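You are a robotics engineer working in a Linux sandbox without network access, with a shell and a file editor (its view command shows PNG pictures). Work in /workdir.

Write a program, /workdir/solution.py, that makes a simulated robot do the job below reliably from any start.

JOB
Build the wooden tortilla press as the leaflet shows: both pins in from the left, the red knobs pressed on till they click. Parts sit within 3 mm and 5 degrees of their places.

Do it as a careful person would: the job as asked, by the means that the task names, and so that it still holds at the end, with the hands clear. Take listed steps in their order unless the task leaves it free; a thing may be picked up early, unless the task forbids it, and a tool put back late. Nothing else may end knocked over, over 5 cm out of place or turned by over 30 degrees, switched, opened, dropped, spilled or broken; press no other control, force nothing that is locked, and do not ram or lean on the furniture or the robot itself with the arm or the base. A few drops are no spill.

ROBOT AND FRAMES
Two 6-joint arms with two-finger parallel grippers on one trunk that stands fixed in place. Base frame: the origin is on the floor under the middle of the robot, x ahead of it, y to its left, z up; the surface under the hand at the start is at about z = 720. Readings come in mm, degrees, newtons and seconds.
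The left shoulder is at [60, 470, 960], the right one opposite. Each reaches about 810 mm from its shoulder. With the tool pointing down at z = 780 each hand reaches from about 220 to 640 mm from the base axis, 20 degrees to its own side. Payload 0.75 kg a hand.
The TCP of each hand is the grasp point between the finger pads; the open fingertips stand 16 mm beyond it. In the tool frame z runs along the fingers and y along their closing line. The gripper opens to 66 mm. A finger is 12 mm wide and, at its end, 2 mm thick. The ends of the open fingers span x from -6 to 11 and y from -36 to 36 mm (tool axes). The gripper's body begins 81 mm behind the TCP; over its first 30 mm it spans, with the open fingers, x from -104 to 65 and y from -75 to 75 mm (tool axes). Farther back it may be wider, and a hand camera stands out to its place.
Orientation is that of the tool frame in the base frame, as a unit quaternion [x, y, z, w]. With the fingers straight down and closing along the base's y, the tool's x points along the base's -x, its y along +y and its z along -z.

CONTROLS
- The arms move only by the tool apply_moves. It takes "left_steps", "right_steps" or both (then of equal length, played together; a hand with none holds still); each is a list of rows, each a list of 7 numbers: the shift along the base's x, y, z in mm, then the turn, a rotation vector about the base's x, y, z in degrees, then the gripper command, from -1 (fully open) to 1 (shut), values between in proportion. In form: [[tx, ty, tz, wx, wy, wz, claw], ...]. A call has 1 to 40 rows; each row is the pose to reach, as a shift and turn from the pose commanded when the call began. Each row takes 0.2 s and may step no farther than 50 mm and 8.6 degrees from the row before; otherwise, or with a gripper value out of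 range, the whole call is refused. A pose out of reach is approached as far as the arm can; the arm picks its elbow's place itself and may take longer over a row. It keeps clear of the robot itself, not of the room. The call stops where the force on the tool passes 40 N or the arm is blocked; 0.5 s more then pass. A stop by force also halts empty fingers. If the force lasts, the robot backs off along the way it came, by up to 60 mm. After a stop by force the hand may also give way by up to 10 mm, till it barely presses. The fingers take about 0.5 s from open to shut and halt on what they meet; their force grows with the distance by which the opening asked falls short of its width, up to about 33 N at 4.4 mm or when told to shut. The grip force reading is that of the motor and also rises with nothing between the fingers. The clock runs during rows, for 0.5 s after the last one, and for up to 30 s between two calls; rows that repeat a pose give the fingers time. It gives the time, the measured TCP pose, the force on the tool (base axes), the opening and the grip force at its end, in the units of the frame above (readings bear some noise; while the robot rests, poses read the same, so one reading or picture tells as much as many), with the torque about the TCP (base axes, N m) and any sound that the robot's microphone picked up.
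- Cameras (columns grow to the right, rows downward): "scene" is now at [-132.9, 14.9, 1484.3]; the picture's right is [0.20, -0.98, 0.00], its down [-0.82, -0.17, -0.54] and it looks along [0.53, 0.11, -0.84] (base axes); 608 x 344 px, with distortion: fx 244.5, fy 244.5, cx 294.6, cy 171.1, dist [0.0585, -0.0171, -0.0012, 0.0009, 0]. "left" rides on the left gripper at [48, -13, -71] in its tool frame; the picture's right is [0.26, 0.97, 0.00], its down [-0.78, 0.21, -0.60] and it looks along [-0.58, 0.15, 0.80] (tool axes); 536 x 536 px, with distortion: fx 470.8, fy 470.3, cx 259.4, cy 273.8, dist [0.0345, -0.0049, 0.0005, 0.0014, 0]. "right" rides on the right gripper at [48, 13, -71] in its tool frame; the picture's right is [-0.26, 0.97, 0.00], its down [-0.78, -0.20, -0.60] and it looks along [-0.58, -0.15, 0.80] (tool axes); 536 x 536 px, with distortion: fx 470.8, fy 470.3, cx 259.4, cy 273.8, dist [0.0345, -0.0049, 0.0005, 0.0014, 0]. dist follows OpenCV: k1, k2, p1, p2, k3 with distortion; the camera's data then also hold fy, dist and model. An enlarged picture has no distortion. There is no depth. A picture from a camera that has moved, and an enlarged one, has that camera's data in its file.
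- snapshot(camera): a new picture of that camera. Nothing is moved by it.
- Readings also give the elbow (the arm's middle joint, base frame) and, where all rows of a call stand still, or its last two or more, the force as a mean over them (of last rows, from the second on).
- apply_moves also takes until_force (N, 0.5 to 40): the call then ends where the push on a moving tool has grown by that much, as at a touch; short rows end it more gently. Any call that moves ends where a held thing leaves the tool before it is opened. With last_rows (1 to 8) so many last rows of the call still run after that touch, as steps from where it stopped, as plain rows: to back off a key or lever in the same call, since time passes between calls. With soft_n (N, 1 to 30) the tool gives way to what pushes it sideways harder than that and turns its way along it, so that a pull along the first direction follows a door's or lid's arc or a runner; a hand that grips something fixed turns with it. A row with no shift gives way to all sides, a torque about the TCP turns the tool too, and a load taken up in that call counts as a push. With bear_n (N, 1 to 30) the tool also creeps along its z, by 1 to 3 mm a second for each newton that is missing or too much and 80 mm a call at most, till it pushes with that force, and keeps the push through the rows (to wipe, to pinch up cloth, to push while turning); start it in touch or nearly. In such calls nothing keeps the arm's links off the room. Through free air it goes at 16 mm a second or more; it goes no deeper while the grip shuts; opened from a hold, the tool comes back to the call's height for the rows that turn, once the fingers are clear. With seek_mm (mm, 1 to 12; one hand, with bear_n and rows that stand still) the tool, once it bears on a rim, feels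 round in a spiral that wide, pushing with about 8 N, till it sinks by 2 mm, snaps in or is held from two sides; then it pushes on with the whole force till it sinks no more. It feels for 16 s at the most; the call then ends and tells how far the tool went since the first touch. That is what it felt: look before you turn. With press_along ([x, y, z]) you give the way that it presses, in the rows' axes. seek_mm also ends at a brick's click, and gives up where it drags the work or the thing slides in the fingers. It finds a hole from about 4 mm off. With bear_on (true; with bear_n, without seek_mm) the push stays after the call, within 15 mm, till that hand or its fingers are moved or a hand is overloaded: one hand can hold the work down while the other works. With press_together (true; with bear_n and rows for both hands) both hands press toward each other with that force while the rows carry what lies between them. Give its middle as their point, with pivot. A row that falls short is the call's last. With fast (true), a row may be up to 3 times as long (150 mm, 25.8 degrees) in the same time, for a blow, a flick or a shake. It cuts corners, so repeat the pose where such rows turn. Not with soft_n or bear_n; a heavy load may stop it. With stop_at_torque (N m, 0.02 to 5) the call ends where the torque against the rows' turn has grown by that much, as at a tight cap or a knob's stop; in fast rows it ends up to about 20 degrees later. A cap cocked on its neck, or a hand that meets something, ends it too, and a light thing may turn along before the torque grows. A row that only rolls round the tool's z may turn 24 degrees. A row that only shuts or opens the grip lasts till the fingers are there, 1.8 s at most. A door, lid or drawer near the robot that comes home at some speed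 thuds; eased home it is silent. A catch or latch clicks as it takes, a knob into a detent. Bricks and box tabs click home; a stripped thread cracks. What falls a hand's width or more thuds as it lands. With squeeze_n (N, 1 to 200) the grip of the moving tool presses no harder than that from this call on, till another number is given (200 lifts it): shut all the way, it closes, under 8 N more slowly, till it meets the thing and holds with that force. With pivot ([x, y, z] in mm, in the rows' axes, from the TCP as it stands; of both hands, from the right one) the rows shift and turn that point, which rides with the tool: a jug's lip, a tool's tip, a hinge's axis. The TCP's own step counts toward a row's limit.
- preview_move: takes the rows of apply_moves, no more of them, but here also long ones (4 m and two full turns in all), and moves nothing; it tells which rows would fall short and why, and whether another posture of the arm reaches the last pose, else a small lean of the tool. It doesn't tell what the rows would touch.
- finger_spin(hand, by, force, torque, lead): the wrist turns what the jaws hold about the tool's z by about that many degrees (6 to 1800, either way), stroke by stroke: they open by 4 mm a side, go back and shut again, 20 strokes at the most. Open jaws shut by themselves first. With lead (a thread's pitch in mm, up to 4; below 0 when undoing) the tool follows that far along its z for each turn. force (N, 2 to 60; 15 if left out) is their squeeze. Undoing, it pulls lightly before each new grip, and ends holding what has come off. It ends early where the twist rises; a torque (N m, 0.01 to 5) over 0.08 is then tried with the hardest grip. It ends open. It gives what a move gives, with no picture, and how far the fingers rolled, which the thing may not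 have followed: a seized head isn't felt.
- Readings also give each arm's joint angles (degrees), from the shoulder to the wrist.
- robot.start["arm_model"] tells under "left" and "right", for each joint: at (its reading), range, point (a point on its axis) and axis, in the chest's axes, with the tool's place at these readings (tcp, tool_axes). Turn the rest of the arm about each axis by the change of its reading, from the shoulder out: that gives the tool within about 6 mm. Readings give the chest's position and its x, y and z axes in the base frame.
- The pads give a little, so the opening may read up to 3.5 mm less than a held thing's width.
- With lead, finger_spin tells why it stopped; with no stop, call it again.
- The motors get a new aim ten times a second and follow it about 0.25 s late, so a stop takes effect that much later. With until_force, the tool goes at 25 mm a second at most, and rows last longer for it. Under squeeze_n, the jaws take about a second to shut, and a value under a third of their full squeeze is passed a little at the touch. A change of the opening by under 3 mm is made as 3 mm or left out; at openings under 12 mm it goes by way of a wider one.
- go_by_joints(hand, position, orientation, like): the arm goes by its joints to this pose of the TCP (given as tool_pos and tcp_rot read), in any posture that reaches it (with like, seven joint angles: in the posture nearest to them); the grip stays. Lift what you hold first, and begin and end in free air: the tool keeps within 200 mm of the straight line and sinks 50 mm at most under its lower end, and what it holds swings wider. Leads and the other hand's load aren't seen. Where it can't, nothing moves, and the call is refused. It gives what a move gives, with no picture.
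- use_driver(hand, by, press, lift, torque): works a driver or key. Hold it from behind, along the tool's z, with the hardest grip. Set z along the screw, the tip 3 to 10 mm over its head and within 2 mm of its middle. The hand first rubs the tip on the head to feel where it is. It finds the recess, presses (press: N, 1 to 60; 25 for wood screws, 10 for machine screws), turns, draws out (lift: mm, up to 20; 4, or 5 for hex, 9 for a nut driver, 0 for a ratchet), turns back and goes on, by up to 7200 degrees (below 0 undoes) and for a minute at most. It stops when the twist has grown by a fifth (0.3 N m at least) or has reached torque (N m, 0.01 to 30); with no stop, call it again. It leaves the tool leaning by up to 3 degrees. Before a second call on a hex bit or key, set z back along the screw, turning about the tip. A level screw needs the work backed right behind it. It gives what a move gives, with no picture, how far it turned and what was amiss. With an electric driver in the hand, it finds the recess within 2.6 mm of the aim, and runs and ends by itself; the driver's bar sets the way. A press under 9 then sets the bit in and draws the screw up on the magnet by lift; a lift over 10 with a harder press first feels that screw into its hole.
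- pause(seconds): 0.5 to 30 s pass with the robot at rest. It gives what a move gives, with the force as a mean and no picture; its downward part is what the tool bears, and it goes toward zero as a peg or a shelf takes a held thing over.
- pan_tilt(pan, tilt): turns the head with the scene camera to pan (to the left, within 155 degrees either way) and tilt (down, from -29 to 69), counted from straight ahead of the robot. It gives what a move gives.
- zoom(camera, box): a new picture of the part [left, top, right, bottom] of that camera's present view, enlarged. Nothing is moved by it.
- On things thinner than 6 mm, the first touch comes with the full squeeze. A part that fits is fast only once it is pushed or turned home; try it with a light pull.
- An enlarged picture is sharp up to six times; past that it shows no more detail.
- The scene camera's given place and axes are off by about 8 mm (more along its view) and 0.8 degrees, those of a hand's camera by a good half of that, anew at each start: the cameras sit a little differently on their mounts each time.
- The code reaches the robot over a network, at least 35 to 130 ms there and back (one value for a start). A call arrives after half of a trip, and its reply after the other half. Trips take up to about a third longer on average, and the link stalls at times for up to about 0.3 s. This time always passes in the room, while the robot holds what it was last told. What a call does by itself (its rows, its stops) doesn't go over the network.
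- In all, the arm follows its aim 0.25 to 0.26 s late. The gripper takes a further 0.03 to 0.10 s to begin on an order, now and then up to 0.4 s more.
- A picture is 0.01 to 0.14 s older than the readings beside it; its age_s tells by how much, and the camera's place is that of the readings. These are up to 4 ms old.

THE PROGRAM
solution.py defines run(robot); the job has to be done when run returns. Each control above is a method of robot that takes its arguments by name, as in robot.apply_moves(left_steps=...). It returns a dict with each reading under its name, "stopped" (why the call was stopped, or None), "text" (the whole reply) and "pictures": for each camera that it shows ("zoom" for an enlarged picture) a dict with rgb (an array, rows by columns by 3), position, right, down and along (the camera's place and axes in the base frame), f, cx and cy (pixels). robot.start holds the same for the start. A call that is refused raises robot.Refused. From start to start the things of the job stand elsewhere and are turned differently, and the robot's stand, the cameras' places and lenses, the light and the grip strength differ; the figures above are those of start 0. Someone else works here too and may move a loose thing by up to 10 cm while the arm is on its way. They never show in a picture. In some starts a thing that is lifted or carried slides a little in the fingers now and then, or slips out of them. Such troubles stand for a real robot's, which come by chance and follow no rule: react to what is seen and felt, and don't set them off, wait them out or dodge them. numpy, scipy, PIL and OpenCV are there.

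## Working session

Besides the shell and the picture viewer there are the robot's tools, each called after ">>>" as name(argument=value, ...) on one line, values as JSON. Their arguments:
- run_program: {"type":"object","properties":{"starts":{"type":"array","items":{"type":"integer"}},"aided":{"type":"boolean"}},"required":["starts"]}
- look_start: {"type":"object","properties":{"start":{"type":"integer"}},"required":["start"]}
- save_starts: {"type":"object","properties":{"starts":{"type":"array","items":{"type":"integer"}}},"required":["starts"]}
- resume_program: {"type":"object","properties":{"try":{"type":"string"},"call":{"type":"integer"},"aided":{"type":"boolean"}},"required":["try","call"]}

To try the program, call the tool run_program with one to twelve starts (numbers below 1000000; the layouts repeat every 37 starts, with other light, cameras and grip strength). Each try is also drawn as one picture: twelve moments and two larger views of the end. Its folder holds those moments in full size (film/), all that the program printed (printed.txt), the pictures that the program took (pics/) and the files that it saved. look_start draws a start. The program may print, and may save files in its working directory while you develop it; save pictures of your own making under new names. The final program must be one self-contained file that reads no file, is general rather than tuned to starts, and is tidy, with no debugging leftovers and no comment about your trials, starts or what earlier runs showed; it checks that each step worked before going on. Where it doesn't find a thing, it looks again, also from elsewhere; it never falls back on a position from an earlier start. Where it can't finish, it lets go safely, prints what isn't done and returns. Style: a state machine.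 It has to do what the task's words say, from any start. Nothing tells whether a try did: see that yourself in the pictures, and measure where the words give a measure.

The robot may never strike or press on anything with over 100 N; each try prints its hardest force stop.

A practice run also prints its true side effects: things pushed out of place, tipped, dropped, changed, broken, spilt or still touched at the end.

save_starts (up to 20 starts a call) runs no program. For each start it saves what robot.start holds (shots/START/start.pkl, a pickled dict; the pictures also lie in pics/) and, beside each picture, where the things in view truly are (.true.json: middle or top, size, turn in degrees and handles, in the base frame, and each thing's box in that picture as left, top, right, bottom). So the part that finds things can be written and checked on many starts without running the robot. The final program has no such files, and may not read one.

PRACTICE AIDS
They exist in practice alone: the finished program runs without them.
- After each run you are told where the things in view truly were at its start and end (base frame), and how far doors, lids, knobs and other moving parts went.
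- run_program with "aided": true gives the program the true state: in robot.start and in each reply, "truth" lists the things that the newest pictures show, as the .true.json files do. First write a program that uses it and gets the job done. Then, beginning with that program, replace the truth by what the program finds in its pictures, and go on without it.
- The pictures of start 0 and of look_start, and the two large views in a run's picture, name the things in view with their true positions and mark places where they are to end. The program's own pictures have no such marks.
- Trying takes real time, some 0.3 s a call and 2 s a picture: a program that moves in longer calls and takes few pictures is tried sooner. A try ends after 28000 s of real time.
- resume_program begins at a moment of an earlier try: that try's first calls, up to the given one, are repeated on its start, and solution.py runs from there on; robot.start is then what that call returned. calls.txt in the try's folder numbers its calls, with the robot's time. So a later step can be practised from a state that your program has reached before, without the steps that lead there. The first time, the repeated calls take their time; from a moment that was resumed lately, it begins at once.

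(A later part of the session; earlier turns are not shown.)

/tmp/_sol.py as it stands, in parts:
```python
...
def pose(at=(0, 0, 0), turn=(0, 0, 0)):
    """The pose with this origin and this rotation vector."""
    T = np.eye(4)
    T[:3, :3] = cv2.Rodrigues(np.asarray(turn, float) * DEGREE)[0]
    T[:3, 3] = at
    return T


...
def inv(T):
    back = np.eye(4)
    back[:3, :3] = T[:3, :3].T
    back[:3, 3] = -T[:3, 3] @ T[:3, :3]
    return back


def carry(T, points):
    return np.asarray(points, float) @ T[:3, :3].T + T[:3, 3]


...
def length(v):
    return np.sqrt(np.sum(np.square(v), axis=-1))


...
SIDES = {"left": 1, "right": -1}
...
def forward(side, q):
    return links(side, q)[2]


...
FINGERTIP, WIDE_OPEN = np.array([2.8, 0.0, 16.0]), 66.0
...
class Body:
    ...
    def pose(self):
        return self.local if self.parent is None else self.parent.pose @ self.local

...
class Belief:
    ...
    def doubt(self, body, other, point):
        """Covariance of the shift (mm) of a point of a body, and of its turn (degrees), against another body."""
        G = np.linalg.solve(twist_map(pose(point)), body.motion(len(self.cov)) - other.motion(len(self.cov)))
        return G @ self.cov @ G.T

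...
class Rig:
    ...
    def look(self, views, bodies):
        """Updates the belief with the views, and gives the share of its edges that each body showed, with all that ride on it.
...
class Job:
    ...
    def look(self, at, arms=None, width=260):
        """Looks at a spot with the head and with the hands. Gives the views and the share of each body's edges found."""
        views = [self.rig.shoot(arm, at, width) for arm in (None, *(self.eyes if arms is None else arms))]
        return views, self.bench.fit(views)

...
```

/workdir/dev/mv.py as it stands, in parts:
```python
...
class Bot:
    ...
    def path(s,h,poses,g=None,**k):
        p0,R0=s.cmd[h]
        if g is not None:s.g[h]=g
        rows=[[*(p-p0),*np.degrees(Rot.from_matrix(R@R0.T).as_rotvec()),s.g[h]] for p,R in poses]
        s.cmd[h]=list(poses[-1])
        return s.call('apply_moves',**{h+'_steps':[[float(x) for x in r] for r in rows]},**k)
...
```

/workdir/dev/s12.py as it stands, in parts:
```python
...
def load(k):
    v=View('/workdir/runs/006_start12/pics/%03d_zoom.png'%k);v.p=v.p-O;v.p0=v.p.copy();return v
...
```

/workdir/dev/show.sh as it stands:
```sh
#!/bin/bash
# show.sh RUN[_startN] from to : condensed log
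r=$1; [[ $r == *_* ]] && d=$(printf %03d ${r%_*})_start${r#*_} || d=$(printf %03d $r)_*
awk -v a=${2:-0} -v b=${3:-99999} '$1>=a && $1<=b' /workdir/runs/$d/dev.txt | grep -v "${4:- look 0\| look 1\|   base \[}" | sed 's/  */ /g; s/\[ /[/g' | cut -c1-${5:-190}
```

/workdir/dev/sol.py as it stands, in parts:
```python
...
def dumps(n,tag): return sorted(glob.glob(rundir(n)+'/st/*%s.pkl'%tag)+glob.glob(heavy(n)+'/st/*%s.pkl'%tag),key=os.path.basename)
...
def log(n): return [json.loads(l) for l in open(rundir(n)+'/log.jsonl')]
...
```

```bash
cd /workdir/dev; n=$(grep "===== true_up" ../runs/035_start20/dev.txt | head -1 | awk '{print $1}'); ./show.sh 35_20 $n 9999 ' look 0\| look 1\|   base \[\|placed [rl].*[kt] \[' 200
```

```text
 999 1509 ===== true_up lever knob 1 cpu 299
 999 1509 placed hinge pin [99.5 43. 27.5] [-0. 0. -0.] misfit [0.5 0.6 0. ]
 999 1509 placed hinge knob [100.1 -42.9 26.2] [0.9 0.2 3. ] misfit [-1.3 1.4 3.1]
 999 1509 placed pressure bar [-10.4 2.5 45.4] [-0.4 0.6 -1. ] misfit [-0.1 0.4 1.3]
1004 1520 travel l [539.2 100.8 806.7] miss 5.2 0.4 q [27. 44. 81. 58. 38. -17.]
1009 1525 settle l 2 calls miss [0.5 0.1 0.7] ang 0.3 F [-14.6 6.1 6.3]
1013 1529 press 2 calls l miss [-1.5 -0.2 -1.1] F [0.3 2.8 -1.4]
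1019 1534 press 3 calls l miss [0.5 1.7 -1.2] F [-2.9 3.2 3.4]
1025 1539 press 3 calls l miss [-0.4 0.9 -0.6] F [-1. 1.9 -2.4]
1029 1541 press 1 calls l miss [-0.4 -0. -0.5] F [-5.6 5.8 5.1]
1033 1545 ===== true_up lever knob 2 cpu 310
1033 1545 placed hinge pin [99.2 45.2 27.7] [-0. 0. 0.1] misfit [2.7 0.6 0.1]
1033 1545 placed hinge knob [99.2 -41.2 27.3] [0.9 -0. 0.3] misfit [-0.8 0.5 0.9]
1033 1545 placed pressure bar [-10. 0. 44.2] [1. -0.1 0.8] misfit [-1. 0.4 1.3]
1034 1550 travel l [326.8 468.4 980.6] miss 6.9 1.4 q [0. -16. 120. -1. 75. 0.]
1039 1561 travel l [533. 5.9 844.4] miss 9.1 1.0 q [56. 55. 52. -47. 55. -103.]
1045 1568 settle l 4 calls miss [-0.1 -0.1 -1.4] ang 1.1 F [15.5 -24.2 -5.4]
1049 1574 settle l 3 calls miss [0.2 -0.8 0.4] ang 0.4 F [15.8 -23.6 -7.8]
1054 1579 settle l 3 calls miss [1.1 -0.6 1.8] ang 0.2 F [-7.2 7.3 2.5]
1055 1580 grip l 23 -> 23.8
1056 1582 grip l 38 -> 37.9
1057 1584 ===== true_up lever knob 3 cpu 315
1057 1584 placed hinge pin [99.4 44. 27.5] [0. 0. 0.] misfit [1.5 0.8 0. ]
1057 1584 placed hinge knob [99.2 -43.2 27.3] [0.2 -0. 0.1] misfit [0. 0.2 0.2]
1057 1584 placed pressure bar [-10.5 -1.6 45.3] [-0.9 0.1 0.3] misfit [0.2 0.6 0.9]
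1058 1592 travel l [327.5 468.6 981.1] miss 7.3 1.7 q [0. -16. 120. -2. 75. 1.]
1063 1602 travel r [534.8 -93.2 808. ] miss 4.6 0.2 q [25. 45. 88. 91. 38. -21.]
1067 1606 settle r 1 calls miss [-0.7 0.1 -0. ] ang 0.5 F [-12.1 -5.9 8.7]
1070 1608 press 1 calls r miss [-0.7 0.3 0.4] F [-12.7 -7.4 7.5]
1077 1614 press 4 calls r miss [-2.1 -3.5 -4.2] F [-4.1 -3.9 -2.8]
1081 1617 press 1 calls r miss [-1.9 -0.1 1.1] F [-14.4 -7.5 7.6]
1087 1622 press 3 calls r miss [-1.2 -1. -0.4] F [-4.4 -3.1 -3. ]
1091 1624 press 1 calls r miss [-1.7 0.2 0.6] F [-15.2 -8.2 7.6]
1095 1628 ===== true_up lever knob 4 cpu 327
1095 1628 placed hinge pin [99.7 41.7 27.6] [0.1 0. -0. ] misfit [-0.8 0.7 0.1]
1095 1628 placed hinge knob [99.3 -45. 26.9] [0.4 0. 0.8] misfit [-0.5 0.7 0.9]
1095 1628 placed pressure bar [-11.5 -0.4 45.7] [-1. 1. 1.9] misfit [0.9 4.4 2.3]
1096 1633 travel r [327.7 -471.3 979.5] miss 5.8 1.5 q [-1. -16. 120. 4. 73. -6.]
1101 1644 travel l [534.7 7.9 842.5] miss 10.3 1.0 q [56. 56. 51. -48. 56. -101.]
1106 1650 settle l 3 calls miss [-0.2 -0.2 -1.3] ang 0.5 F [-11.8 17.3 -0.9]
1116 1664 settle l 9 calls miss [1.2 -1.4 3.4] ang 0.4 F [4.3 -5.7 2.4]
1121 1668 settle l 3 calls miss [-1.4 0.9 -1.7] ang 0.5 F [3.8 -4.6 -6.6]
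1122 1670 grip l 23 -> 23.8
1123 1672 grip l 38 -> 37.8
1124 1674 ===== true_up lever knob 5 cpu 332
1124 1674 placed hinge pin [99.5 44. 27.6] [0.2 0. -0.1] misfit [1.5 1. 0.2]
1124 1674 placed hinge knob [99.1 -43.1 27.1] [0.3 -0. -0.1] misfit [-0.2 0.3 0.3]
1124 1674 placed pressure bar [-10.6 4.4 45.2] [-0.1 -0. -2.6] misfit [0.1 0.7 2.6]
1124 1674 stopped by request
```

```bash
cd /workdir/dev; cat sol.py; cat t_pinch.py | head -30; ls /tmp/heavy | tail -12
```

```text
"loads the sections of the solution as one module"
import glob,sys,json,cv2,pickle,os,time
_src=''.join(open(f).read() for f in sorted(glob.glob('/workdir/src/[a-y]_*.py')))
if '\nclass Job' not in _src: _src+='\nclass Job: pass\n'
_dev=open('/workdir/src/z_dev.py').read();_src+=_dev[:_dev.index('_call = Rig.call')]+_dev[_dev.index('def _overlay'):_dev.index('def _montage')]
open('/tmp/_sol.py','w').write(_src)
exec(compile(_src,'/tmp/_sol.py','exec'),globals())
np.set_printoptions(precision=2,suppress=True,linewidth=170)
overlay=_overlay
def load_pic(f):
    j=json.load(open(f[:-4]+'.json'));im=cv2.imread(f)[:,:,::-1].copy()
    if 'dist' in j: im=cv2.undistort(im,np.array([[j['f'],0,j['cx']],[0,j.get('fy',j['f']),j['cy']],[0,0,1]]),np.array(j['dist'],float),None,np.array([[j['f'],0,j['cx']],[0,j['f'],j['cy']],[0,0,1]]))
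    j['rgb']=im;return j
def save(f,ims,cols=None):
    if not isinstance(ims,list): ims=[ims]
    cols=cols or len(ims);h=max(i.shape[0] for i in ims);w=max(i.shape[1] for i in ims)
    M=np.zeros((h*((len(ims)+cols-1)//cols),w*cols,3),np.uint8)
    for k,i in enumerate(ims): M[k//cols*h:k//cols*h+i.shape[0],k%cols*w:k%cols*w+i.shape[1]]=i
    cv2.imwrite(f,M[:,:,::-1])
def dots(im,uv,c=(0,0,255)):
    for u in uv: cv2.circle(im,(int(round(u[0]*16)),int(round(u[1]*16))),12,c,-1,cv2.LINE_AA,4)
def rundir(n): return glob.glob('/workdir/runs/%03d_%s'%(int(str(n).split('_')[0]),'start'+str(n).split('_')[1] if '_' in str(n) else '*'))[0]
def heavy(n): return '/tmp/heavy/'+os.path.basename(rundir(n))
def dumps(n,tag): return sorted(glob.glob(rundir(n)+'/st/*%s.pkl'%tag)+glob.glob(heavy(n)+'/st/*%s.pkl'%tag),key=os.path.basename)
def state(n,tag): return pickle.load(open(dumps(n,tag)[0],'rb'))
def log(n): return [json.loads(l) for l in open(rundir(n)+'/log.jsonl')]
SHAPES['heap']=SHAPES['shirt']
from sol import *
for run,tag in (('34_78','0934_true_up'),('34_53','0923_true_up')):
    job=state(run,tag); rig=job.rig
    for dy in (0,-50):
        job.bench.board.local=shifted(job.bench.board.local,dy*Y)
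        for step in STEPS:
            if step.kind not in ('lid','bar','lever'): continue
            part=job.placed[step]; P=Planner(rig,job.bench,part); out=[]
            for x in (0,-15,-30,-45):
                best=None
                for arm in rig.arms:
                    for g in grasps(step.kind):
                        if abs(g.pose[1,1])<0.99: continue
                        s=P.stance(arm,Grasp(shifted(g.pose,x*X),g.width,g.cost),job.base.pose@pose(step.place),LIFTS,SKEWS[:1],1.0)
                        if s and (best is None or s.price<best.price): best=s
                out.append('x%d: %s'%(x,'-' if best is None else '%s %.1f+%.1f z%s o%d'%(best.arm.name[0],best.cost,best.grasp.cost,best.tool[:3,2].round(2).tolist(),best.opening)))
            print(job.bench.board.at.round(),step.kind,*out)
034_start78
034_start79
035_start20
035_start21
035_start22
035_start23
035_start24
035_start25
035_start26
035_start27
035_start28
035_start29
```

```bash
cd /workdir; cat src/c_vision.py | sed -n 1,348p
```

```text
# ------------------------------------------------------------------------------------------------ pictures

def picture_pose(picture):
    T = np.eye(4)
    T[:3, :3] = Rotation.from_matrix(np.array([picture[key] for key in ("right", "down", "along")], float).T).as_matrix()
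    T[:3, 3] = picture["position"]
    return T


def band(value, low, high, soft):
    return np.clip(np.minimum(value - low, high - value) / soft + 0.5, 0, 1)


class View:
    """An undistorted picture; `pose` is the best estimate of where its camera stood."""

    def __init__(self, picture, camera):
        self.camera, self.pose = camera, picture_pose(picture)
        self.rgb = np.asarray(picture["rgb"], np.uint8)
        self.focus, self.centre = picture["f"], np.array([picture["cx"], picture["cy"]])
        self.size = np.array(self.rgb.shape[1::-1])
        self.tone = cv2.GaussianBlur(np.sqrt(self.rgb.astype(np.float32) / 255 + 0.02), (0, 0), 0.7)
        self.maps = {}

    def project(self, points):
        local = carry(inv(self.pose), points)
        return local[..., :2] / np.maximum(local[..., 2:], 1.0) * self.focus + self.centre

    def inside(self, pixels, border=4):
        return np.all((pixels > border) & (pixels < self.size - 1 - border), axis=-1)

    def normals(self, points, tangents):
        along = self.project(points + 0.1 * tangents) - self.project(points)
        return unit(along[:, ::-1] * (-1, 1))

    def scale(self, point):
        """Pixels to the mm at a point."""
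        return self.focus / max(carry(inv(self.pose), point)[2], 20.0)

    def slopes(self, points, normals):
        """How far the points' pixels move along their normals for each part of a twist of the points."""
        local = carry(inv(self.pose), points)
        push = np.c_[normals, -np.sum(normals * local[:, :2], axis=1) / local[:, 2]] * (self.focus / local[:, 2:])
        push = push @ self.pose[:3, :3].T
        return np.hstack([push, np.cross(points, push)])

    def edges(self, pixels, normals, ridges, reach):
        """How far along each normal the best edge or drawn line lies, and how much it is to be trusted."""
        steps = np.arange(-np.ceil(reach) - 2, np.ceil(reach) + 2.01, 0.5)
        profile = 0
        for aside in (-1.5, 0, 1.5):
            at = pixels[:, None] + steps[:, None] * normals[:, None] + aside * (normals[:, ::-1] * (1, -1))[:, None]
            profile = profile + cv2.remap(self.tone, at.astype(np.float32), None, cv2.INTER_LINEAR, borderMode=cv2.BORDER_REPLICATE) / 3
        strength = length(profile[:, 4:-2] - profile[:, 2:-4])
        strength[ridges] = (profile[ridges, 6:] + profile[ridges, :-6] - 2 * profile[ridges, 3:-3]).mean(axis=2).clip(min=0)
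        steps = steps[4:-4]
        before, here, after = strength[:, :-2], strength[:, 1:-1], strength[:, 2:]
        merit = np.sqrt(here) * (here >= before) * (here >= after) * np.exp(-0.5 * (steps / reach) ** 2)
        rows, best = np.arange(len(pixels)), merit.argmax(axis=1)
        before, here, after = before[rows, best], here[rows, best], after[rows, best]
        offsets = steps[best] + np.clip(0.25 * (before - after) / np.minimum(before - 2 * here + after, -1e-9), -0.5, 0.5)
        return offsets, (merit[rows, best] > 0) * here**4 / (here**4 + 0.014**4)

    def outlines(self, pixels, normals, shrink):
        """Between 0 and 1: whether an edge of the right direction passes within a few pixels of the shrunk picture."""
        level = int(np.clip(np.round(-2 * np.log2(shrink)), 0, 5))
        shrink = 2 ** (-level / 2)
        if level not in self.maps:
            tone = cv2.GaussianBlur(cv2.resize(self.tone, None, fx=shrink, fy=shrink, interpolation=cv2.INTER_AREA), (0, 0), 1.0)
            gx, gy = cv2.Sobel(tone, -1, 1, 0) / 8, cv2.Sobel(tone, -1, 0, 1) / 8
            xx, xy, yy = (gx * gx).sum(axis=2), (gx * gy).sum(axis=2), (gy * gy).sum(axis=2)
            self.maps[level] = np.array([
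                cv2.GaussianBlur(((xx * np.cos(a) ** 2 + xy * np.sin(2 * a) + yy * np.sin(a) ** 2) / (xx + yy + 1e-4)) ** 4, (0, 0), 1.0)
                for a in np.arange(12) * np.pi / 12], np.float32)
        table = self.maps[level]
        turn = np.rint(np.arctan2(normals[..., 1], normals[..., 0]) * 12 / np.pi).astype(int) % 12
        column, row = np.moveaxis(((pixels + 0.5) * shrink).astype(int), -1, 0)
        return table[turn, row.clip(0, table.shape[1] - 1), column.clip(0, table.shape[2] - 1)]

    def colours(self, pixels, colour):
        """Between 0 and 1: whether the pixels have the named colour."""
        if colour not in self.maps:
            hue, saturation, value = cv2.split(cv2.cvtColor(cv2.GaussianBlur(self.rgb.astype(np.float32) / 255, (0, 0), 1.0), cv2.COLOR_RGB2HSV))
            hue = (hue + 180) % 360 - 180
            self.maps[colour] = {
                "brown": lambda: band(hue, 16, 31, 4) * band(saturation, 0.36, 2, 0.1) * band(value, 0.12, 2, 0.06),
                "maroon": lambda: band(hue, -10, 18.5, 4) * band(saturation, 0.33, 2, 0.1) * band(value, 0.06, 0.8, 0.06),
                "red": lambda: band(hue, -20, 12, 6) * band(saturation, 0.5, 2, 0.1) * band(value, 0.25, 2, 0.1),
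                "pale": lambda: band(hue, 27, 65, 6) * band(saturation, 0.12, 2, 0.06),
                "green": lambda: band(hue, 85, 160, 10) * band(saturation, 0.3, 2, 0.1),
                "dark": lambda: band(value / np.percentile(value, 75), -1, 0.66, 0.12) * band(saturation, -1, 0.55, 0.1),
                "black": lambda: band(value, -1, 0.3, 0.1)}[colour]()
        column, row = np.moveaxis((pixels + 0.5).astype(int), -1, 0)
        return self.maps[colour][row.clip(0, self.size[1] - 1), column.clip(0, self.size[0] - 1)]

    def align(self, points, normals, doubt):
        """The small rigid motion, within the covariance `doubt` about their middle, that lays the samples best on edges."""
        middle, every = points.mean(axis=0), max(1, len(points) // 220)
        points, normals = points[::every], normals[::every]
        slopes = self.slopes(points, normals) @ twist_map(pose(middle))
        metric, prior, random = slopes.T @ slopes / len(points), np.linalg.inv(doubt), np.random.default_rng(0)
        count = int(np.clip(40 * np.sqrt(np.linalg.det(np.eye(6) + doubt @ metric / 4)), 200, 12000))
        guesses = np.vstack([np.zeros(6), random.multivariate_normal(np.zeros(6), 1.7 * doubt, count)])
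        for shrink, scatter in ((0.35 if count > 3000 else 0.5, 3.5), (0.5, 2.0), (0.7, 1.2), (1.0, 0.7), (1.0, 0.7)):
            merit = -0.002 * np.sum(guesses @ prior * guesses, axis=1)
            for part in np.array_split(np.arange(len(guesses)), len(guesses) // 1000 + 1):
                pixels = self.project(points + guesses[part, None, :3] + np.cross(guesses[part, None, 3:] * DEGREE, points - middle))
                merit[part] += np.mean(self.inside(pixels, 0) * (self.outlines(pixels, normals, shrink) - 0.15), axis=1)
            best = guesses[np.argsort(-merit)[:max(6, len(guesses) // 60)]]
            near = np.linalg.inv(prior + metric / scatter**2 * 3)
            guesses = np.vstack([best, best.repeat(40, axis=0) + random.multivariate_normal(np.zeros(6), (near + near.T) / 2, 40 * len(best))])
        return pose(middle + best[0, :3], best[0, 3:]) @ pose(-middle)


# ------------------------------------------------------------------------------------------------ what is believed

def spread(shift, turn):
    """Standard deviations of a pose, each of the two parts given as one number or three."""
    return np.r_[np.broadcast_to(shift, 3), np.broadcast_to(turn, 3)].astype(float)


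class Body:
    """A frame that rides on a parent frame, with a shape or without. Its six errors are in its own axes."""

    errors = 6

    def __init__(self, kind=None, parent=None, local=np.eye(4)):
        self.kind, self.parent, self.local, self.slot = kind, parent, local, None
        self.known = True

    @property
    def pose(self):
        return self.local if self.parent is None else self.parent.pose @ self.local

    @property
    def at(self):
        return self.pose[:3, 3]

    def motion(self, size):
        """The twist that each of the filter's errors gives this frame."""
        G = np.zeros((6, size)) if self.parent is None else self.parent.motion(size)
        if self.slot is not None:
            G[:, self.slot] = twist_map(self.pose)
        return G

    def nudge(self, by):
        self.local = self.local @ pose(by[:3], by[3:])

    @property
    def middle(self):
        return carry(self.pose, SHAPES[self.kind].middle)

    @property
    def root(self):
        return self if self.parent is None else self.parent.root

    def rides_on(self, other):
        return self is other or (self.parent is not None and self.parent.rides_on(other))


class Linkage(Body):
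    """The tool's pose by an arm's joints, whose errors are the joints' offsets, their sag and the shoulder's place."""

    errors = 12
    SPREAD = np.array([1.5, 1.5, 1.5, 2.2, 2.2, 2.2, 0.8, 0.8, 0.8, 2, 2, 2])

    def __init__(self, side):
        super().__init__()
        self.side, self.local, self.q, self.cached = side, np.zeros(12), np.zeros(6), (None, None)

    def solve(self, q):
        """The true tool pose at these readings, and its twist for each error."""
        frames, axes, tool = links(self.side, q)
        loads = np.cross(tool[:3, 3] - frames[:, :3, 3], -Z)
        bends = np.zeros((6, 9))
        bends[:, :6] = np.eye(6)
        bends[[1, 2, 4], [6, 7, 8]] = np.sum(loads * axes, axis=1)[[1, 2, 4]] / (500, 300, 150)
        frames, axes, tool = links(self.side, q + bends @ self.local[:9])
        twists = np.vstack([np.cross(frames[:, :3, 3], axes).T, axes.T]) * DEGREE
        return shifted(tool, self.local[9:]), np.hstack([twists @ bends, np.eye(6, 3)])

    def solved(self):
        key = self.q.tobytes() + self.local.tobytes()
        if key != self.cached[0]:
            self.cached = (key, self.solve(self.q))
        return self.cached[1]

    @property
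    def pose(self):
        return self.solved()[0]

    def motion(self, size):
        G = np.zeros((6, size))
        G[:, self.slot] = self.solved()[1]
        return G

    def nudge(self, by):
        self.local = self.local + by


class Belief:
    """A Kalman filter over the errors of all bodies, updated with the edges found in pictures."""

    def __init__(self):
        self.bodies, self.cov = [], np.zeros((0, 0))

    def add(self, body, deviations=None):
        self.bodies.append(body)
        if deviations is not None:
            body.slot = slice(len(self.cov), len(self.cov) + body.errors)
            self.cov = np.pad(self.cov, (0, body.errors))
            self.loosen(body, deviations)
        return body

    def loosen(self, body, deviations, frame=None):
        """Adds to the doubt about a body, in its own axes or in those of a frame."""
        root = np.diag(deviations) if frame is None else np.linalg.solve(twist_map(body.pose), twist_map(frame) * deviations)
        self.cov[body.slot, body.slot] += root @ root.T

    def fade(self, body, share, deviations):
        """Keeps only a share of what is known about an error that wanders about zero."""
        body.local = blend(np.eye(4), body.local, share)
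        self.cov[body.slot] *= share
        self.cov[:, body.slot] *= share
        self.loosen(body, deviations * np.sqrt(1 - share**2))

    def put(self, body, parent, T, deviations, frame=None):
        """Starts afresh with a body, at the pose T and riding on the parent."""
        body.parent, body.local, body.known = parent, inv(parent.pose) @ T, True
        self.cov[body.slot], self.cov[:, body.slot] = 0, 0
        self.loosen(body, deviations, frame)

    def save(self):
        return [(body.parent, body.local, body.known) for body in self.bodies], self.cov.copy()

    def restore(self, saved):
        for body, state in zip(self.bodies, saved[0]):
            body.parent, body.local, body.known = state
        self.cov = saved[1].copy()

    def doubt(self, body, other, point):
        """Covariance of the shift (mm) of a point of a body, and of its turn (degrees), against another body."""
        G = np.linalg.solve(twist_map(pose(point)), body.motion(len(self.cov)) - other.motion(len(self.cov)))
        return G @ self.cov @ G.T

    def solids(self, without=()):
        return [body for body in self.bodies if body.kind and body.known and body not in without]

    def hidden(self, view, points):
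        """Which points other bodies hide in a view. The robot's parts are modelled roughly and get a margin."""
        hidden = np.zeros(len(points), bool)
        for body in self.solids():
            back = inv(body.pose)
            margin = {"finger": 1.0, "knuckle": 1.5, "left": 3.0, "right": 3.0, "forearm": 5.0}.get(body.kind, 0.0)
            eye = carry(back, view.pose[:3, 3])
            if not margin or SHAPES[body.kind].gap(eye[None]) > margin:
                hidden |= SHAPES[body.kind].hides(eye, carry(back, points), margin)
        return hidden

    def visible(self, view, bodies):
        """For each body the indices of the edge samples that the view should show."""
        facing = {}
        for body in bodies:
            if body.kind == "finger" and body.parent is not view.camera.parent:
                continue
            points, chosen = SHAPES[body.kind].contour(carry(inv(body.pose), view.pose[:3, 3]))
            points = carry(body.pose, points)
            chosen = np.flatnonzero(chosen & view.inside(view.project(points)) & (carry(inv(view.pose), points)[:, 2] > 30))
            facing[body] = (chosen, points[chosen])
        if not facing:
            return {}
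        hidden = self.hidden(view, np.vstack([points for _, points in facing.values()]))
        hidden = dict(zip(facing, np.split(hidden, np.cumsum([len(chosen) for chosen, _ in facing.values()])[:-1])))
        shown = {body: chosen if body.kind == "finger" else chosen[~hidden[body]] for body, (chosen, _) in facing.items()}
        return {body: chosen for body, chosen in shown.items() if len(chosen) >= 6}

    @staticmethod
    def samples(view, body, chosen):
        shape, T = SHAPES[body.kind], body.pose
        points = carry(T, shape.contour(carry(inv(T), view.pose[:3, 3]))[0][chosen])
        return points, view.project(points), view.normals(points, shape.tangents[chosen] @ T[:3, :3].T)

    def rough_alignment(self, view, shown, scope):
        """A coarse match of the whole picture; what rides in a hand or is much in doubt is matched by itself."""
        groups, motions = {}, {}
        for body in shown:
            leader = body
            while leader.parent is not None and (leader.slot is None or np.diag(self.cov)[leader.slot].max() < 2):
                leader = leader.parent
            if body.kind != "finger":
                groups.setdefault(leader, []).append(body)
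        for group in groups.values():
            points, _, normals = map(np.vstack, zip(*(self.samples(view, body, shown[body]) for body in group)))
            doubt = self.doubt(max(group, key=lambda body: len(shown[body])), view.camera, points.mean(axis=0))
            motions.update(dict.fromkeys(group, view.align(points, normals, scope**2 * doubt + np.diag(spread(0.6, 0.2) ** 2))))
        return motions

    def evidence(self, view, body, chosen, reach, motion=None):
        """The information that a view holds on a body's twist against the camera, and the share of edges found."""
        points, pixels, normals = self.samples(view, body, chosen)
        shape, middle = SHAPES[body.kind], points.mean(axis=0)
        start = pixels if motion is None else view.project(carry(motion, points))
        offsets, trust = view.edges(start, normals, shape.ridges[chosen], reach)
        scale = view.scale(middle)
        noise = np.hypot(0.6, 0.15 * scale)
        weights = trust / (1 + (offsets / max(reach / 3, noise)) ** 2) ** 2 * min(1.0, shape.step * scale / 4) / noise**2
        slopes = view.slopes(points, normals)
        information = slopes.T @ (slopes * weights[:, None])
        pull = slopes.T @ (weights * (offsets + np.sum((start - pixels) * normals, axis=1)))
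        # However many samples there are, the model and the lens allow only so much precision.
        floor = twist_map(pose(middle)) * spread(0.12, 0.12 / DEGREE / max(length(points - middle).mean(), 5))
        temper = np.linalg.inv(np.eye(6) + information @ floor @ floor.T)
        return temper @ information, temper @ pull, np.mean(trust * (np.abs(offsets) < 1.2 * noise + 0.4))

    def fit(self, views, bodies, scopes=(1.0,)):
        """Fits all errors to the views, after coarse matches within these shares of the doubt.

        Gives, for each view and body, the count of samples and the share of them that was found.
        """
        size = len(self.cov)
        prior, moved = np.linalg.inv(self.cov), np.zeros(size)
        shown, found = {}, {}
        for turn, reach in enumerate((4, 5, 4) * len(scopes) + (3, 2.5, 2, 2)):
            information, pull, found = prior.copy(), -prior @ moved, {}
            scope = scopes[turn // 3] if turn % 3 == 0 and turn // 3 < len(scopes) else 0
            for view in views:
                view.pose = view.camera.pose
                if turn == 0 or turn % 3 == 1:
                    shown[view] = self.visible(view, bodies)
                motions = self.rough_alignment(view, shown[view], scope) if scope else {}
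                for body, chosen in shown[view].items():
                    local, drive, share = self.evidence(view, body, chosen, reach, motions.get(body))
                    G = body.motion(size) - view.camera.motion(size)
                    information += G.T @ local @ G
                    pull += G.T @ drive
                    found[view, body] = (len(chosen), share)
            step = np.linalg.solve(information, pull)
            moved += step
            for body in self.bodies:
                if body.slot is not None:
                    body.nudge(step[body.slot])
        cov = np.linalg.inv(information)
        self.cov = (cov + cov.T) / 2
        for view in views:
            view.pose = view.camera.pose
        return found
```

```bash
cd /workdir/dev; cat > t_p3.py <<'E'
from sol import *
for run,a,b in (('35_20',1033,1057),('35_20',1095,1124),('35_21',880,908),('35_25',1263,1286),('35_29',745,769)):
    print('==',run)
    fs=[f for f in dumps(run,'') if '/look' in f and a<=int(os.path.basename(f)[4:8])<=b+6]
    job=None
    for f in fs:
        j,views,bodies,aa,k,_=pickle.load(open(f,'rb'))
        n=int(os.path.basename(f)[4:8])
        if len(bodies)<3: continue
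        j.rig.look(views,bodies)
        P={s.name:p for s,p in j.placed.items()}
        arm=j.arm
        print(n,len(views),'lid %.1f bar %.1f lever %.1f'%tuple(P[k].local[1,3] for k in('lid','pressure bar','lever')),'base',j.base.local[:3,3],'tip',carry(inv(j.base.pose)@arm.pose,FINGERTIP) if len(views)>1 else '', 'sd',np.sqrt(np.diag(j.belief.doubt(arm.tool,j.base,arm.pose[:3,3])))[:3] if len(views)>1 else '')
        if len(views)>1: job=j; last=n
    B=inv(job.base.pose)
    for r in log(run):
        if last<=r['n']<=b and r['name']=='apply_moves':
            T=np.array(r['arms'][job.arm.name]['true']); print('   ',r['n'],carry(B@T,FINGERTIP),carry(B@T,FINGERTIP-10*Z),r[job.arm.name+'_finger_gap'],r[job.arm.name+'_contact_force'])
E
python3 t_p3.py
```

```text
== 35_20
1036 1 lid 0.1 bar -0.2 lever 2.6 base [-0.09 -1.02 28.76] tip  sd 
1037 1 lid -1.2 bar -1.4 lever 1.6 base [ 0.07  0.17 28.5 ] tip  sd 
1038 1 lid -1.2 bar -1.4 lever 1.8 base [ 0.33  0.18 28.39] tip  sd 
1041 2 lid -1.2 bar -1.5 lever 1.8 base [ 0.18  0.31 28.33] tip [-48.77   0.66  88.09] sd [0.23 0.23 0.17]
1051 2 lid -1.4 bar -1.6 lever 1.9 base [ 0.26  0.32 28.24] tip [-12.55   2.27  63.38] sd [0.26 0.18 0.2 ]
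1060 1 lid -1.4 bar -1.6 lever 1.9 base [ 0.27  0.21 28.28] tip  sd 
1061 1 lid -1.3 bar -2.2 lever 1.9 base [ 0.36  0.21 28.31] tip  sd 
1062 1 lid -1.2 bar -2.4 lever 1.9 base [ 0.43  0.22 28.31] tip  sd 
    1052 [-13.92   0.31  62.82] [-20.99   0.32  69.9 ] 38.1 [19.7, -26.0, -7.4]
    1053 [-14.25   0.47  61.33] [-21.31   0.49  68.41] 38.1 [-5.6, 6.2, 3.6]
    1054 [-14.04   0.6   61.33] [-21.11   0.61  68.41] 38.1 [-7.2, 7.3, 2.5]
    1055 [-14.42   0.93  61.87] [-21.46   0.92  68.97] 23.8 [-7.3, 11.1, -1.5]
    1056 [-14.42   1.04  62.08] [-21.47   1.02  69.17] 37.9 [-6.9, 10.1, -1.9]
    1057 [-46.04  -0.58  98.7 ] [-53.09  -0.68 105.79] 37.9 [15.0, -19.2, -5.5]
== 35_20
1098 1 lid 2.3 bar -0.2 lever 4.6 base [ 0.22  1.51 28.45] tip  sd 
1099 1 lid 3.5 bar 4.2 lever 5.3 base [ 0.49  0.63 28.26] tip  sd 
1100 1 lid 3.6 bar 4.3 lever 5.5 base [ 0.54  0.41 28.24] tip  sd 
1103 2 lid 3.5 bar 4.4 lever 5.5 base [ 0.55  0.52 28.14] tip [-46.64   3.46  86.77] sd [0.22 0.23 0.21]
1118 2 lid 3.5 bar 4.4 lever 5.0 base [ 0.68  0.63 28.09] tip [-12.46   5.66  60.31] sd [0.23 0.17 0.22]
    1119 [-12.13   0.48  61.47] [-19.21   0.51  68.53] 37.9 [19.0, -27.0, -7.0]
    1120 [-13.06   0.8   59.84] [-20.12   0.81  66.92] 37.9 [-1.2, 3.4, -7.5]
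    1121 [-11.51  -0.87  64.82] [-18.62  -0.8   71.85] 37.9 [3.8, -4.6, -6.6]
    1122 [-9.94 -2.76 69.15] [-17.06  -2.62  76.17] 23.8 [-14.2, 21.0, -0.6]
    1123 [-8.45 -5.3  74.21] [-15.6   -5.07  81.2 ] 37.8 [-11.5, 14.9, 0.3]
    1124 [-45.     1.26  99.05] [-51.9    1.08 106.28] 37.8 [16.0, -23.2, -5.5]
== 35_21
880 1 lid -1.4 bar -2.2 lever -3.7 base [ 0.72  0.42 28.1 ] tip  sd 
882 1 lid -1.4 bar -2.1 lever -3.8 base [ 0.7   0.41 28.07] tip  sd 
883 1 lid -1.1 bar -1.7 lever -3.4 base [ 0.46  0.18 28.11] tip  sd 
884 1 lid -1.2 bar -1.8 lever -3.5 base [ 0.57  0.25 28.15] tip  sd 
887 2 lid -1.3 bar -1.7 lever -3.5 base [ 0.49  0.21 28.14] tip [-63.9    0.13  87.85] sd [0.31 0.25 0.16]
902 2 lid -1.3 bar -1.7 lever -3.4 base [ 0.56  0.17 28.15] tip [-27.72  -2.37  61.87] sd [0.43 0.19 0.14]
911 1 lid -1.3 bar -1.7 lever -3.2 base [ 0.54  0.41 28.17] tip  sd 
912 1 lid -1.1 bar -1.3 lever -1.0 base [ 0.36  0.2  28.16] tip  sd 
913 1 lid -1.2 bar -1.3 lever -1.0 base [ 0.49  0.28 28.18] tip  sd 
    903 [-27.34   0.43  62.04] [-34.39   0.46  69.13] 38.0 [-15.2, 21.9, 3.5]
    904 [-27.23   0.32  62.14] [-34.28   0.35  69.23] 38.0 [-10.8, 16.0, 3.9]
    905 [-27.38   0.27  61.57] [-34.39   0.32  68.7 ] 38.0 [-12.8, 16.8, 3.0]
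    906 [-27.36  -0.25  61.71] [-34.36  -0.17  68.86] 23.9 [10.6, -15.3, -0.2]
    907 [-27.39  -0.19  61.81] [-34.39  -0.12  68.95] 38.0 [3.6, -3.8, -1.4]
    908 [-61.49  -2.43  97.03] [-68.54  -2.18 104.12] 38.0 [14.7, -20.8, -5.9]
== 35_25
1266 1 lid -0.7 bar -0.3 lever -2.3 base [ 0.55 -0.07 27.85] tip  sd 
1267 1 lid -0.5 bar -0.2 lever -2.0 base [ 0.6  -0.26 27.81] tip  sd 
1268 1 lid -0.5 bar -0.2 lever -2.1 base [ 0.58 -0.24 27.91] tip  sd 
1271 2 lid -0.6 bar 0.0 lever -2.2 base [ 0.4  -0.09 27.95] tip [-59.75   0.13  84.35] sd [0.24 0.24 0.14]
1280 2 lid -0.6 bar 0.0 lever -2.1 base [ 0.49 -0.15 27.95] tip [-27.66  -1.72  62.59] sd [0.42 0.19 0.14]
1289 1 lid -0.5 bar -0.0 lever -2.0 base [ 0.54 -0.14 27.91] tip  sd 
1290 1 lid -0.5 bar 0.0 lever 0.6 base [ 0.59 -0.19 27.87] tip  sd 
1291 1 lid -0.6 bar 0.0 lever 0.8 base [ 0.64 -0.18 27.81] tip  sd 
    1281 [-27.83   0.77  60.95] [-34.87   0.76  68.04] 38.0 [14.2, -17.7, -8.6]
    1282 [-28.57  -0.46  63.91] [-35.63  -0.44  70.98] 38.0 [19.9, -26.2, -7.4]
    1283 [-27.9    0.39  64.22] [-34.97   0.39  71.29] 38.0 [-4.5, 3.7, 4.5]
    1284 [-27.97   0.74  62.96] [-35.06   0.75  70.01] 23.8 [18.3, -21.3, -0.7]
    1285 [-28.7    0.76  62.9 ] [-35.76   0.78  69.98] 37.8 [-0.6, 1.5, -2.2]
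    1286 [-60.     0.98  95.79] [-67.06   1.04 102.87] 37.8 [15.9, -22.4, -6.5]
== 35_29
745 1 lid -1.3 bar -1.8 lever -2.7 base [ 0.61  0.12 27.7 ] tip  sd 
747 1 lid -1.3 bar -1.8 lever -2.6 base [ 0.62  0.19 27.73] tip  sd 
748 1 lid -1.0 bar -0.1 lever -2.2 base [ 0.37  0.08 27.96] tip  sd 
749 1 lid -1.0 bar -0.9 lever -2.3 base [ 0.34  0.   28.06] tip  sd 
752 2 lid -0.7 bar -1.0 lever -2.1 base [ 0.15  0.2  28.16] tip [-32.12  -3.17  90.37] sd [0.26 0.22 0.22]
764 2 lid -0.7 bar -1.0 lever -2.1 base [ 0.28  0.09 28.15] tip [ 2.59 -2.79 61.12] sd [0.28 0.17 0.21]
772 1 lid -0.8 bar -1.1 lever -2.0 base [ 0.28 -0.1  28.18] tip  sd 
773 1 lid -1.0 bar -1.3 lever -0.8 base [ 0.04 -0.05 28.28] tip  sd 
774 1 lid -1.0 bar -1.4 lever -0.8 base [ 0.05  0.01 28.35] tip  sd 
    765 [ 3.2  -0.58 61.78] [-3.88 -0.52 68.84] 38.1 [4.4, 8.7, -5.2]
    766 [ 3.38 -0.26 62.1 ] [-3.71 -0.22 69.15] 38.1 [-7.9, -10.1, 4.1]
    767 [ 3.67 -0.29 62.33] [-3.43 -0.25 69.37] 24.0 [3.4, 3.3, -0.6]
    768 [ 3.71 -0.16 62.63] [-3.39 -0.11 69.66] 37.8 [-4.2, -6.0, -0.3]
    769 [-29.68  -1.76  93.81] [-36.76  -1.6  100.87] 37.8 [13.5, 18.0, -5.6]
```

```bash
cd /workdir/dev; cat > t_lead.py <<'E'
"t_lead.py RUN from to arm"
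from sol import *
run,a,b,nm=sys.argv[1],int(sys.argv[2]),int(sys.argv[3]),sys.argv[4]
for r in log(run):
    if a<=r['n']<=b and r['name']=='apply_moves' and nm+'_steps' in r['args']:
        A=r['arms'][nm]; q=np.array(A['q']); c=np.array(A['cmd']); L=np.array(A['lead'])
        print(r['n'],'dq',(q-np.array(r['before'][nm]))[:5],'cmd-q',(c-q)[:5],'s',A['sense'][:5],'lead',L[1],L[2],L[4],'F',r[nm+'_contact_force'])
E
python3 t_lead.py 35_20 1100 1124 left; echo; python3 t_lead.py 35_20 1063 1093 right
```

```text
1101 dq [ 55.52  72.53 -68.61 -46.22 -19.39] cmd-q [ 0.07 -0.93 -0.15 -0.2  -0.27] s [1, 1, -1, -1, -1] lead [-1.62  0.29] [-0.68 -0.04] [-0.16  0.27] F [-12.3, 17.3, 3.7]
1104 dq [-0.54 -0.42  0.39  2.42 -0.19] cmd-q [-0.25 -2.77 -0.87  0.16  0.21] s [-1, -1, -1, 1, 0] lead [-1.94 -0.91] [-0.18  0.1 ] [-0.22  0.25] F [10.5, -16.6, -7.3]
1105 dq [-0.12 -1.14  0.21  0.27 -0.18] cmd-q [-0.19 -2.54 -1.29 -0.27  0.2 ] s [-1, -1, -1, 0, 0] lead [-2.74 -0.93] [-0.56 -0.02] [-0.22  0.25] F [0.0, 0.7, -8.2]
1106 dq [-0.01 -0.04 -0.54 -0.17  0.02] cmd-q [-0.06 -0.77 -0.98  0.18 -0.  ] s [0, 1, -1, 0, 0] lead [-2.6 -0.9] [-0.91 -0.16] [-0.22  0.25] F [-11.8, 17.3, -0.9]
1107 dq [-2.43  7.95 -9.83  1.11 -0.05] cmd-q [-0.19  0.07 -1.89  0.34  0.53] s [-1, 1, -1, 1, 1] lead [-2.59 -0.8 ] [-0.94 -0.18] [-0.22  0.25] F [-17.4, 22.7, 3.6]
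1108 dq [-0.13  1.14 -1.31 -0.01 -0.31] cmd-q [-0.21  0.08 -1.58  0.03  0.4 ] s [-1, 1, -1, 0, 0] lead [-2.3  -0.12] [-1.49 -0.44] [-0.19  0.38] F [-4.4, 3.7, 3.7]
1109 dq [-0.09  0.07  0.43 -0.08 -0.13] cmd-q [-0.16 -1.19 -0.63  0.09  0.22] s [-1, 0, 1, 0, 0] lead [-2.24 -0.  ] [-1.53 -0.46] [-0.19  0.38] F [-1.5, 0.0, 0.5]
1110 dq [ 0.11 -0.02 -0.73  0.08  0.27] cmd-q [ 0.05 -2.34 -0.34 -0.06 -0.18] s [1, -1, 0, 0, 0] lead [-2.24 -0.  ] [-1.54 -0.61] [-0.19  0.38] F [-5.8, 9.7, -3.4]
1111 dq [-0.06  0.63 -0.1   0.2   0.07] cmd-q [-0.18 -0.58 -0.12 -0.19  0.02] s [-1, 1, 1, 0, 0] lead [-2.32 -0.01] [-1.54 -0.61] [-0.19  0.38] F [-3.7, 4.1, 4.5]
1112 dq [-0.03 -0.01 -0.02  0.19  0.01] cmd-q [-0.03 -2.94  0.06 -0.18  0.09] s [0, -1, 1, 0, 0] lead [-2.41 -0.42] [-1.48 -0.32] [-0.19  0.38] F [17.3, -22.5, -5.7]
1113 dq [ 0.01 -0.04  0.16 -0.1   0.12] cmd-q [-0.07 -3.26  0.02  0.12 -0.02] s [0, -1, 1, 0, 0] lead [-2.76 -0.48] [-1.44 -0.17] [-0.19  0.38] F [16.2, -22.3, -7.5]
1114 dq [-0.01 -0.8   0.91  0.02 -0.02] cmd-q [-0.05 -2.64 -0.95 -0.01  0.11] s [0, -1, 1, 0, 0] lead [-3.01 -0.55] [-1.42 -0.1 ] [-0.19  0.38] F [19.1, -27.2, -6.8]
1115 dq [-0.01  0.14 -0.89 -0.22 -0.2 ] cmd-q [-0.05 -0.25 -1.48  0.23  0.3 ] s [0, 1, -1, 0, 0] lead [-2.82 -0.47] [-1.53 -0.39] [-0.19  0.38] F [-16.5, 23.9, 2.6]
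1116 dq [ 0.03  0.13  0.79  0.09 -0.03] cmd-q [ 0.1  -0.32 -0.85 -0.08  0.13] s [1, 1, 1, 0, 0] lead [-2.78 -0.31] [-1.49 -0.38] [-0.19  0.38] F [4.3, -5.7, 2.4]
1119 dq [ 0.26 -0.72  2.03 -1.99 -2.66] cmd-q [ 0.19 -2.79 -0.99  0.02  0.34] s [1, -1, 1, -1, -1] lead [-2.79 -0.32] [-1.55 -0.6 ] [-0.19  0.38] F [19.0, -27.0, -7.0]
1120 dq [ 0.04  0.01  0.21  0.03 -0.  ] cmd-q [ 0.13 -3.08 -0.57 -0.01  0.1 ] s [1, -1, 1, 0, 0] lead [-2.79 -0.32] [-1.55 -0.6 ] [-0.19  0.38] F [-1.2, 3.4, -7.5]
1121 dq [-0.02 -0.09 -0.62  0.08  0.1 ] cmd-q [ 0.14 -2.99 -0.46 -0.06 -0.  ] s [1, -1, 0, 0, 0] lead [-2.79 -0.32] [-1.55 -0.6 ] [-0.19  0.38] F [3.8, -4.6, -6.6]
1122 dq [-0.08  0.03 -0.85  0.49  0.12] cmd-q [ 0.02 -1.58 -0.23 -0.48 -0.02] s [0, 0, 0, 0, 0] lead [-2.79 -0.32] [-1.55 -0.6 ] [-0.19  0.38] F [-14.2, 21.0, -0.6]
1123 dq [-0.02 -0.02 -0.8   0.3  -0.  ] cmd-q [-0.03 -1.54 -0.27 -0.29  0.1 ] s [0, 0, 0, 0, 0] lead [-2.79 -0.32] [-1.55 -0.6 ] [-0.19  0.38] F [-11.5, 14.9, 0.3]
1124 dq [ 2.64 -7.81  9.59 -0.13  3.32] cmd-q [ 0.05 -3.03  0.12 -0.12  0.19] s [1, -1, 1, 1, 1] lead [-2.79 -0.32] [-1.55 -0.6 ] [-0.19  0.38] F [16.0, -23.2, -5.5]

1063 dq [ 25.25  62.18 -32.28  88.7  -34.44] cmd-q [ 0.16 -0.23 -1.16 -0.51 -0.24] s [1, 1, -1, 1, -1] lead [-2.13  0.04] [-0.75  0.25] [-0.14  0.22] F [-11.2, -6.6, 6.1]
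1066 dq [ 0.16  6.18 -2.15  6.06  0.13] cmd-q [ 0.14 -0.16 -0.99  0.17  0.19] s [1, 1, -1, 1, 1] lead [-2.19 -0.23] [-1.14  0.16] [-0.19  0.2 ] F [-13.1, -6.3, 8.4]
1067 dq [-0.01  0.24 -0.22  0.08  0.08] cmd-q [ 0.21 -0.26 -0.92 -0.22 -0.08] s [1, 1, -1, 0, 0] lead [-2.17 -0.17] [-1.04  0.19] [-0.19  0.19] F [-12.1, -5.9, 8.7]
1070 dq [ 0.4   0.4  -0.79 -0.3   0.  ] cmd-q [ 0.23 -0.32 -0.78  0.16 -0.  ] s [1, 1, -1, 0, 0] lead [-2.19 -0.22] [-0.99  0.21] [-0.19  0.19] F [-12.7, -7.4, 7.5]
1074 dq [-0.    0.25 -0.5  -0.14 -0.09] cmd-q [ 0.36 -0.35 -0.76  0.02  0.13] s [1, 1, -1, 0, 0] lead [-2.19 -0.22] [-0.99  0.21] [-0.19  0.19] F [-9.8, -6.0, 7.1]
1075 dq [ 0.08 -0.03  0.16 -0.28 -0.04] cmd-q [ 0.45 -2.35  0.24  0.18  0.17] s [1, -1, 1, 0, 0] lead [-2.19 -0.22] [-0.99  0.21] [-0.19  0.19] F [9.2, 2.4, -7.4]
1076 dq [ 0.02 -0.04  0.02 -0.08  0.06] cmd-q [ 0.58 -2.35 -0.51  0.02  0.16] s [1, -1, 0, 0, 0] lead [-2.19 -0.22] [-0.99  0.21] [-0.19  0.19] F [2.2, -1.8, -5.9]
1077 dq [ 0.21 -0.04 -0.8   0.01  0.18] cmd-q [ 0.51 -2.31 -0.39 -0.04  0.14] s [1, -1, -1, 0, 0] lead [-2.19 -0.22] [-0.99  0.21] [-0.19  0.19] F [-4.1, -3.9, -2.8]
1081 dq [ 0.01  0.47 -0.86 -0.61  0.01] cmd-q [ 0.31 -0.61 -0.32  0.48  0.03] s [1, 1, -1, 0, 0] lead [-2.19 -0.22] [-0.99  0.21] [-0.19  0.19] F [-14.4, -7.5, 7.6]
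1085 dq [-0.06  0.36 -0.56 -0.33  0.01] cmd-q [ 0.37 -0.52 -0.58  0.21  0.03] s [1, 1, -1, 0, 0] lead [-2.19 -0.22] [-0.99  0.21] [-0.19  0.19] F [-14.6, -7.2, 8.8]
1086 dq [ 0.14 -0.01  0.3  -0.47 -0.05] cmd-q [ 0.37 -2.5   0.17  0.37  0.17] s [1, -1, 1, 0, 0] lead [-2.19 -0.22] [-0.99  0.21] [-0.19  0.19] F [12.7, 5.2, -10.0]
1087 dq [-0.01 -0.07 -0.7  -0.52  0.12] cmd-q [ 0.46 -2.47 -0.5   0.46  0.1 ] s [0, -1, -1, 0, 0] lead [-2.19 -0.22] [-0.99  0.21] [-0.19  0.19] F [-4.4, -3.1, -3.0]
1091 dq [-0.06  0.32 -0.69 -0.7   0.02] cmd-q [ 0.33 -0.5  -0.4   0.58  0.02] s [1, 1, -1, 0, 0] lead [-2.19 -0.22] [-0.99  0.21] [-0.19  0.19] F [-15.2, -8.2, 7.6]
```

```bash
cd /workdir/dev; cat > t_creep.py <<'E'
from sol import *
G=[];Zm=[]
for d in sorted(glob.glob('/workdir/runs/035_*')):
    run='35_'+d.split('start')[1]; L=log(run)
    for p,r in zip(L,L[1:]):
        for nm,side in SIDES.items():
            A=r['arms'][nm]; q=np.array(A['q']); q0=np.array(r['before'][nm])
            dist=length(carry(forward(side,q),FINGERTIP)-carry(forward(side,q0),FINGERTIP))
            if r['name']=='apply_moves' and nm+'_steps' in r['args'] and not any(A['sense']) and abs(r[nm+'_finger_gap']-p.get(nm+'_finger_gap',r[nm+'_finger_gap']))>3:
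                G.append((dist,run,r['n'],nm,r[nm+'_finger_gap']>p[nm+'_finger_gap'],(q-q0).round(1).tolist()))
            elif r['name']=='zoom' and p['name']=='apply_moves' and nm+'_steps' in p['args']: Zm.append(dist)
g=np.array([x[0] for x in G]); o=np.array([x[4] for x in G])
print(len(g),'close',np.percentile(g[~o],[50,75,90,97,100]),'open',np.percentile(g[o],[50,75,90,97,100]))
print(len(Zm),np.percentile(Zm,[50,75,90,97,100]))
for x in sorted(G,key=lambda x:-x[0])[:25]: print('%.1f'%x[0],*x[1:])
E
python3 t_creep.py; python3 - <<'E'
import json
L=[json.loads(l) for l in open('/workdir/runs/035_start20/log.jsonl')]
print([ (r['n'],r['name'],sorted(k for k in r if 'left' in k)) for r in L[1101:1104]])
E
```

```text
197 close [0.43 0.7  1.1  1.77 4.95] open [0.71 1.12 2.08 4.24 5.83]
1665 [0. 0. 0. 0. 0.]
5.8 35_20 1123 left True [-0.0, -0.0, -0.8, 0.3, -0.0, -0.3]
5.0 35_20 1122 left False [-0.1, 0.0, -0.8, 0.5, 0.1, -0.7]
4.9 35_25 589 right True [0.0, 0.4, -0.0, 0.2, -0.0, -0.0]
3.8 35_26 429 right True [-0.0, 0.0, -0.7, -0.3, 0.4, 0.3]
3.5 35_20 374 right False [-0.1, -0.1, -0.4, -0.1, 0.4, 0.0]
3.1 35_24 100 left True [0.0, 0.5, 0.0, 0.0, -0.1, 0.0]
2.7 35_20 476 right False [-0.0, -0.0, -0.4, 0.1, 0.3, 0.0]
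2.7 35_25 243 right True [-0.0, -0.0, -0.4, 0.2, 0.3, -0.1]
2.2 35_20 48 left False [-0.0, -0.0, -0.3, -0.1, 0.0, -0.1]
2.1 35_22 580 right True [-0.0, 0.0, 0.3, 0.0, -0.1, 0.1]
2.0 35_27 97 left True [0.0, 0.2, -0.1, -0.2, -0.3, 0.2]
1.9 35_29 41 right True [-0.2, 0.2, -0.1, 0.0, -0.1, -0.0]
1.8 35_26 559 left False [-0.1, -0.0, -0.1, 0.1, -0.3, -0.1]
1.7 35_27 36 right True [-0.1, 0.1, 0.0, -0.1, 0.1, -0.1]
1.7 35_26 654 right True [0.1, 0.2, -0.0, -0.4, -0.0, 0.3]
1.7 35_22 589 right False [0.1, 0.2, -0.6, -0.0, 0.3, -0.0]
1.5 35_29 473 left False [0.0, 0.0, -0.2, 0.1, -0.1, -0.1]
1.5 35_24 630 right False [-0.0, 0.1, -0.4, 0.2, 0.2, -0.3]
1.5 35_26 641 right False [0.0, -0.0, 0.0, -0.4, -0.2, 0.3]
1.4 35_25 575 right False [0.0, -0.1, 0.0, -0.6, -0.0, 0.9]
1.4 35_23 580 right False [0.1, -0.2, 0.3, 0.0, -0.0, 0.1]
1.3 35_20 35 left True [-0.0, 0.0, -0.3, -0.6, 0.4, 0.6]
1.3 35_25 73 left False [0.0, -0.0, -0.0, 0.2, 0.4, -0.3]
1.3 35_25 1284 left False [0.0, -0.1, 0.5, -0.5, -0.4, 0.4]
1.3 35_26 296 right True [0.0, 0.0, 0.2, 0.1, -0.2, 0.0]
[(1102, 'zoom', []), (1103, 'zoom', []), (1104, 'apply_moves', ["left joints allow a turn about the tool's z of", 'left_contact_force', 'left_elbow', 'left_finger_gap', 'left_grip_force', 'left_joint angles', 'left_moment', 'left_tcp_rot', 'left_tool_pos'])]
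```

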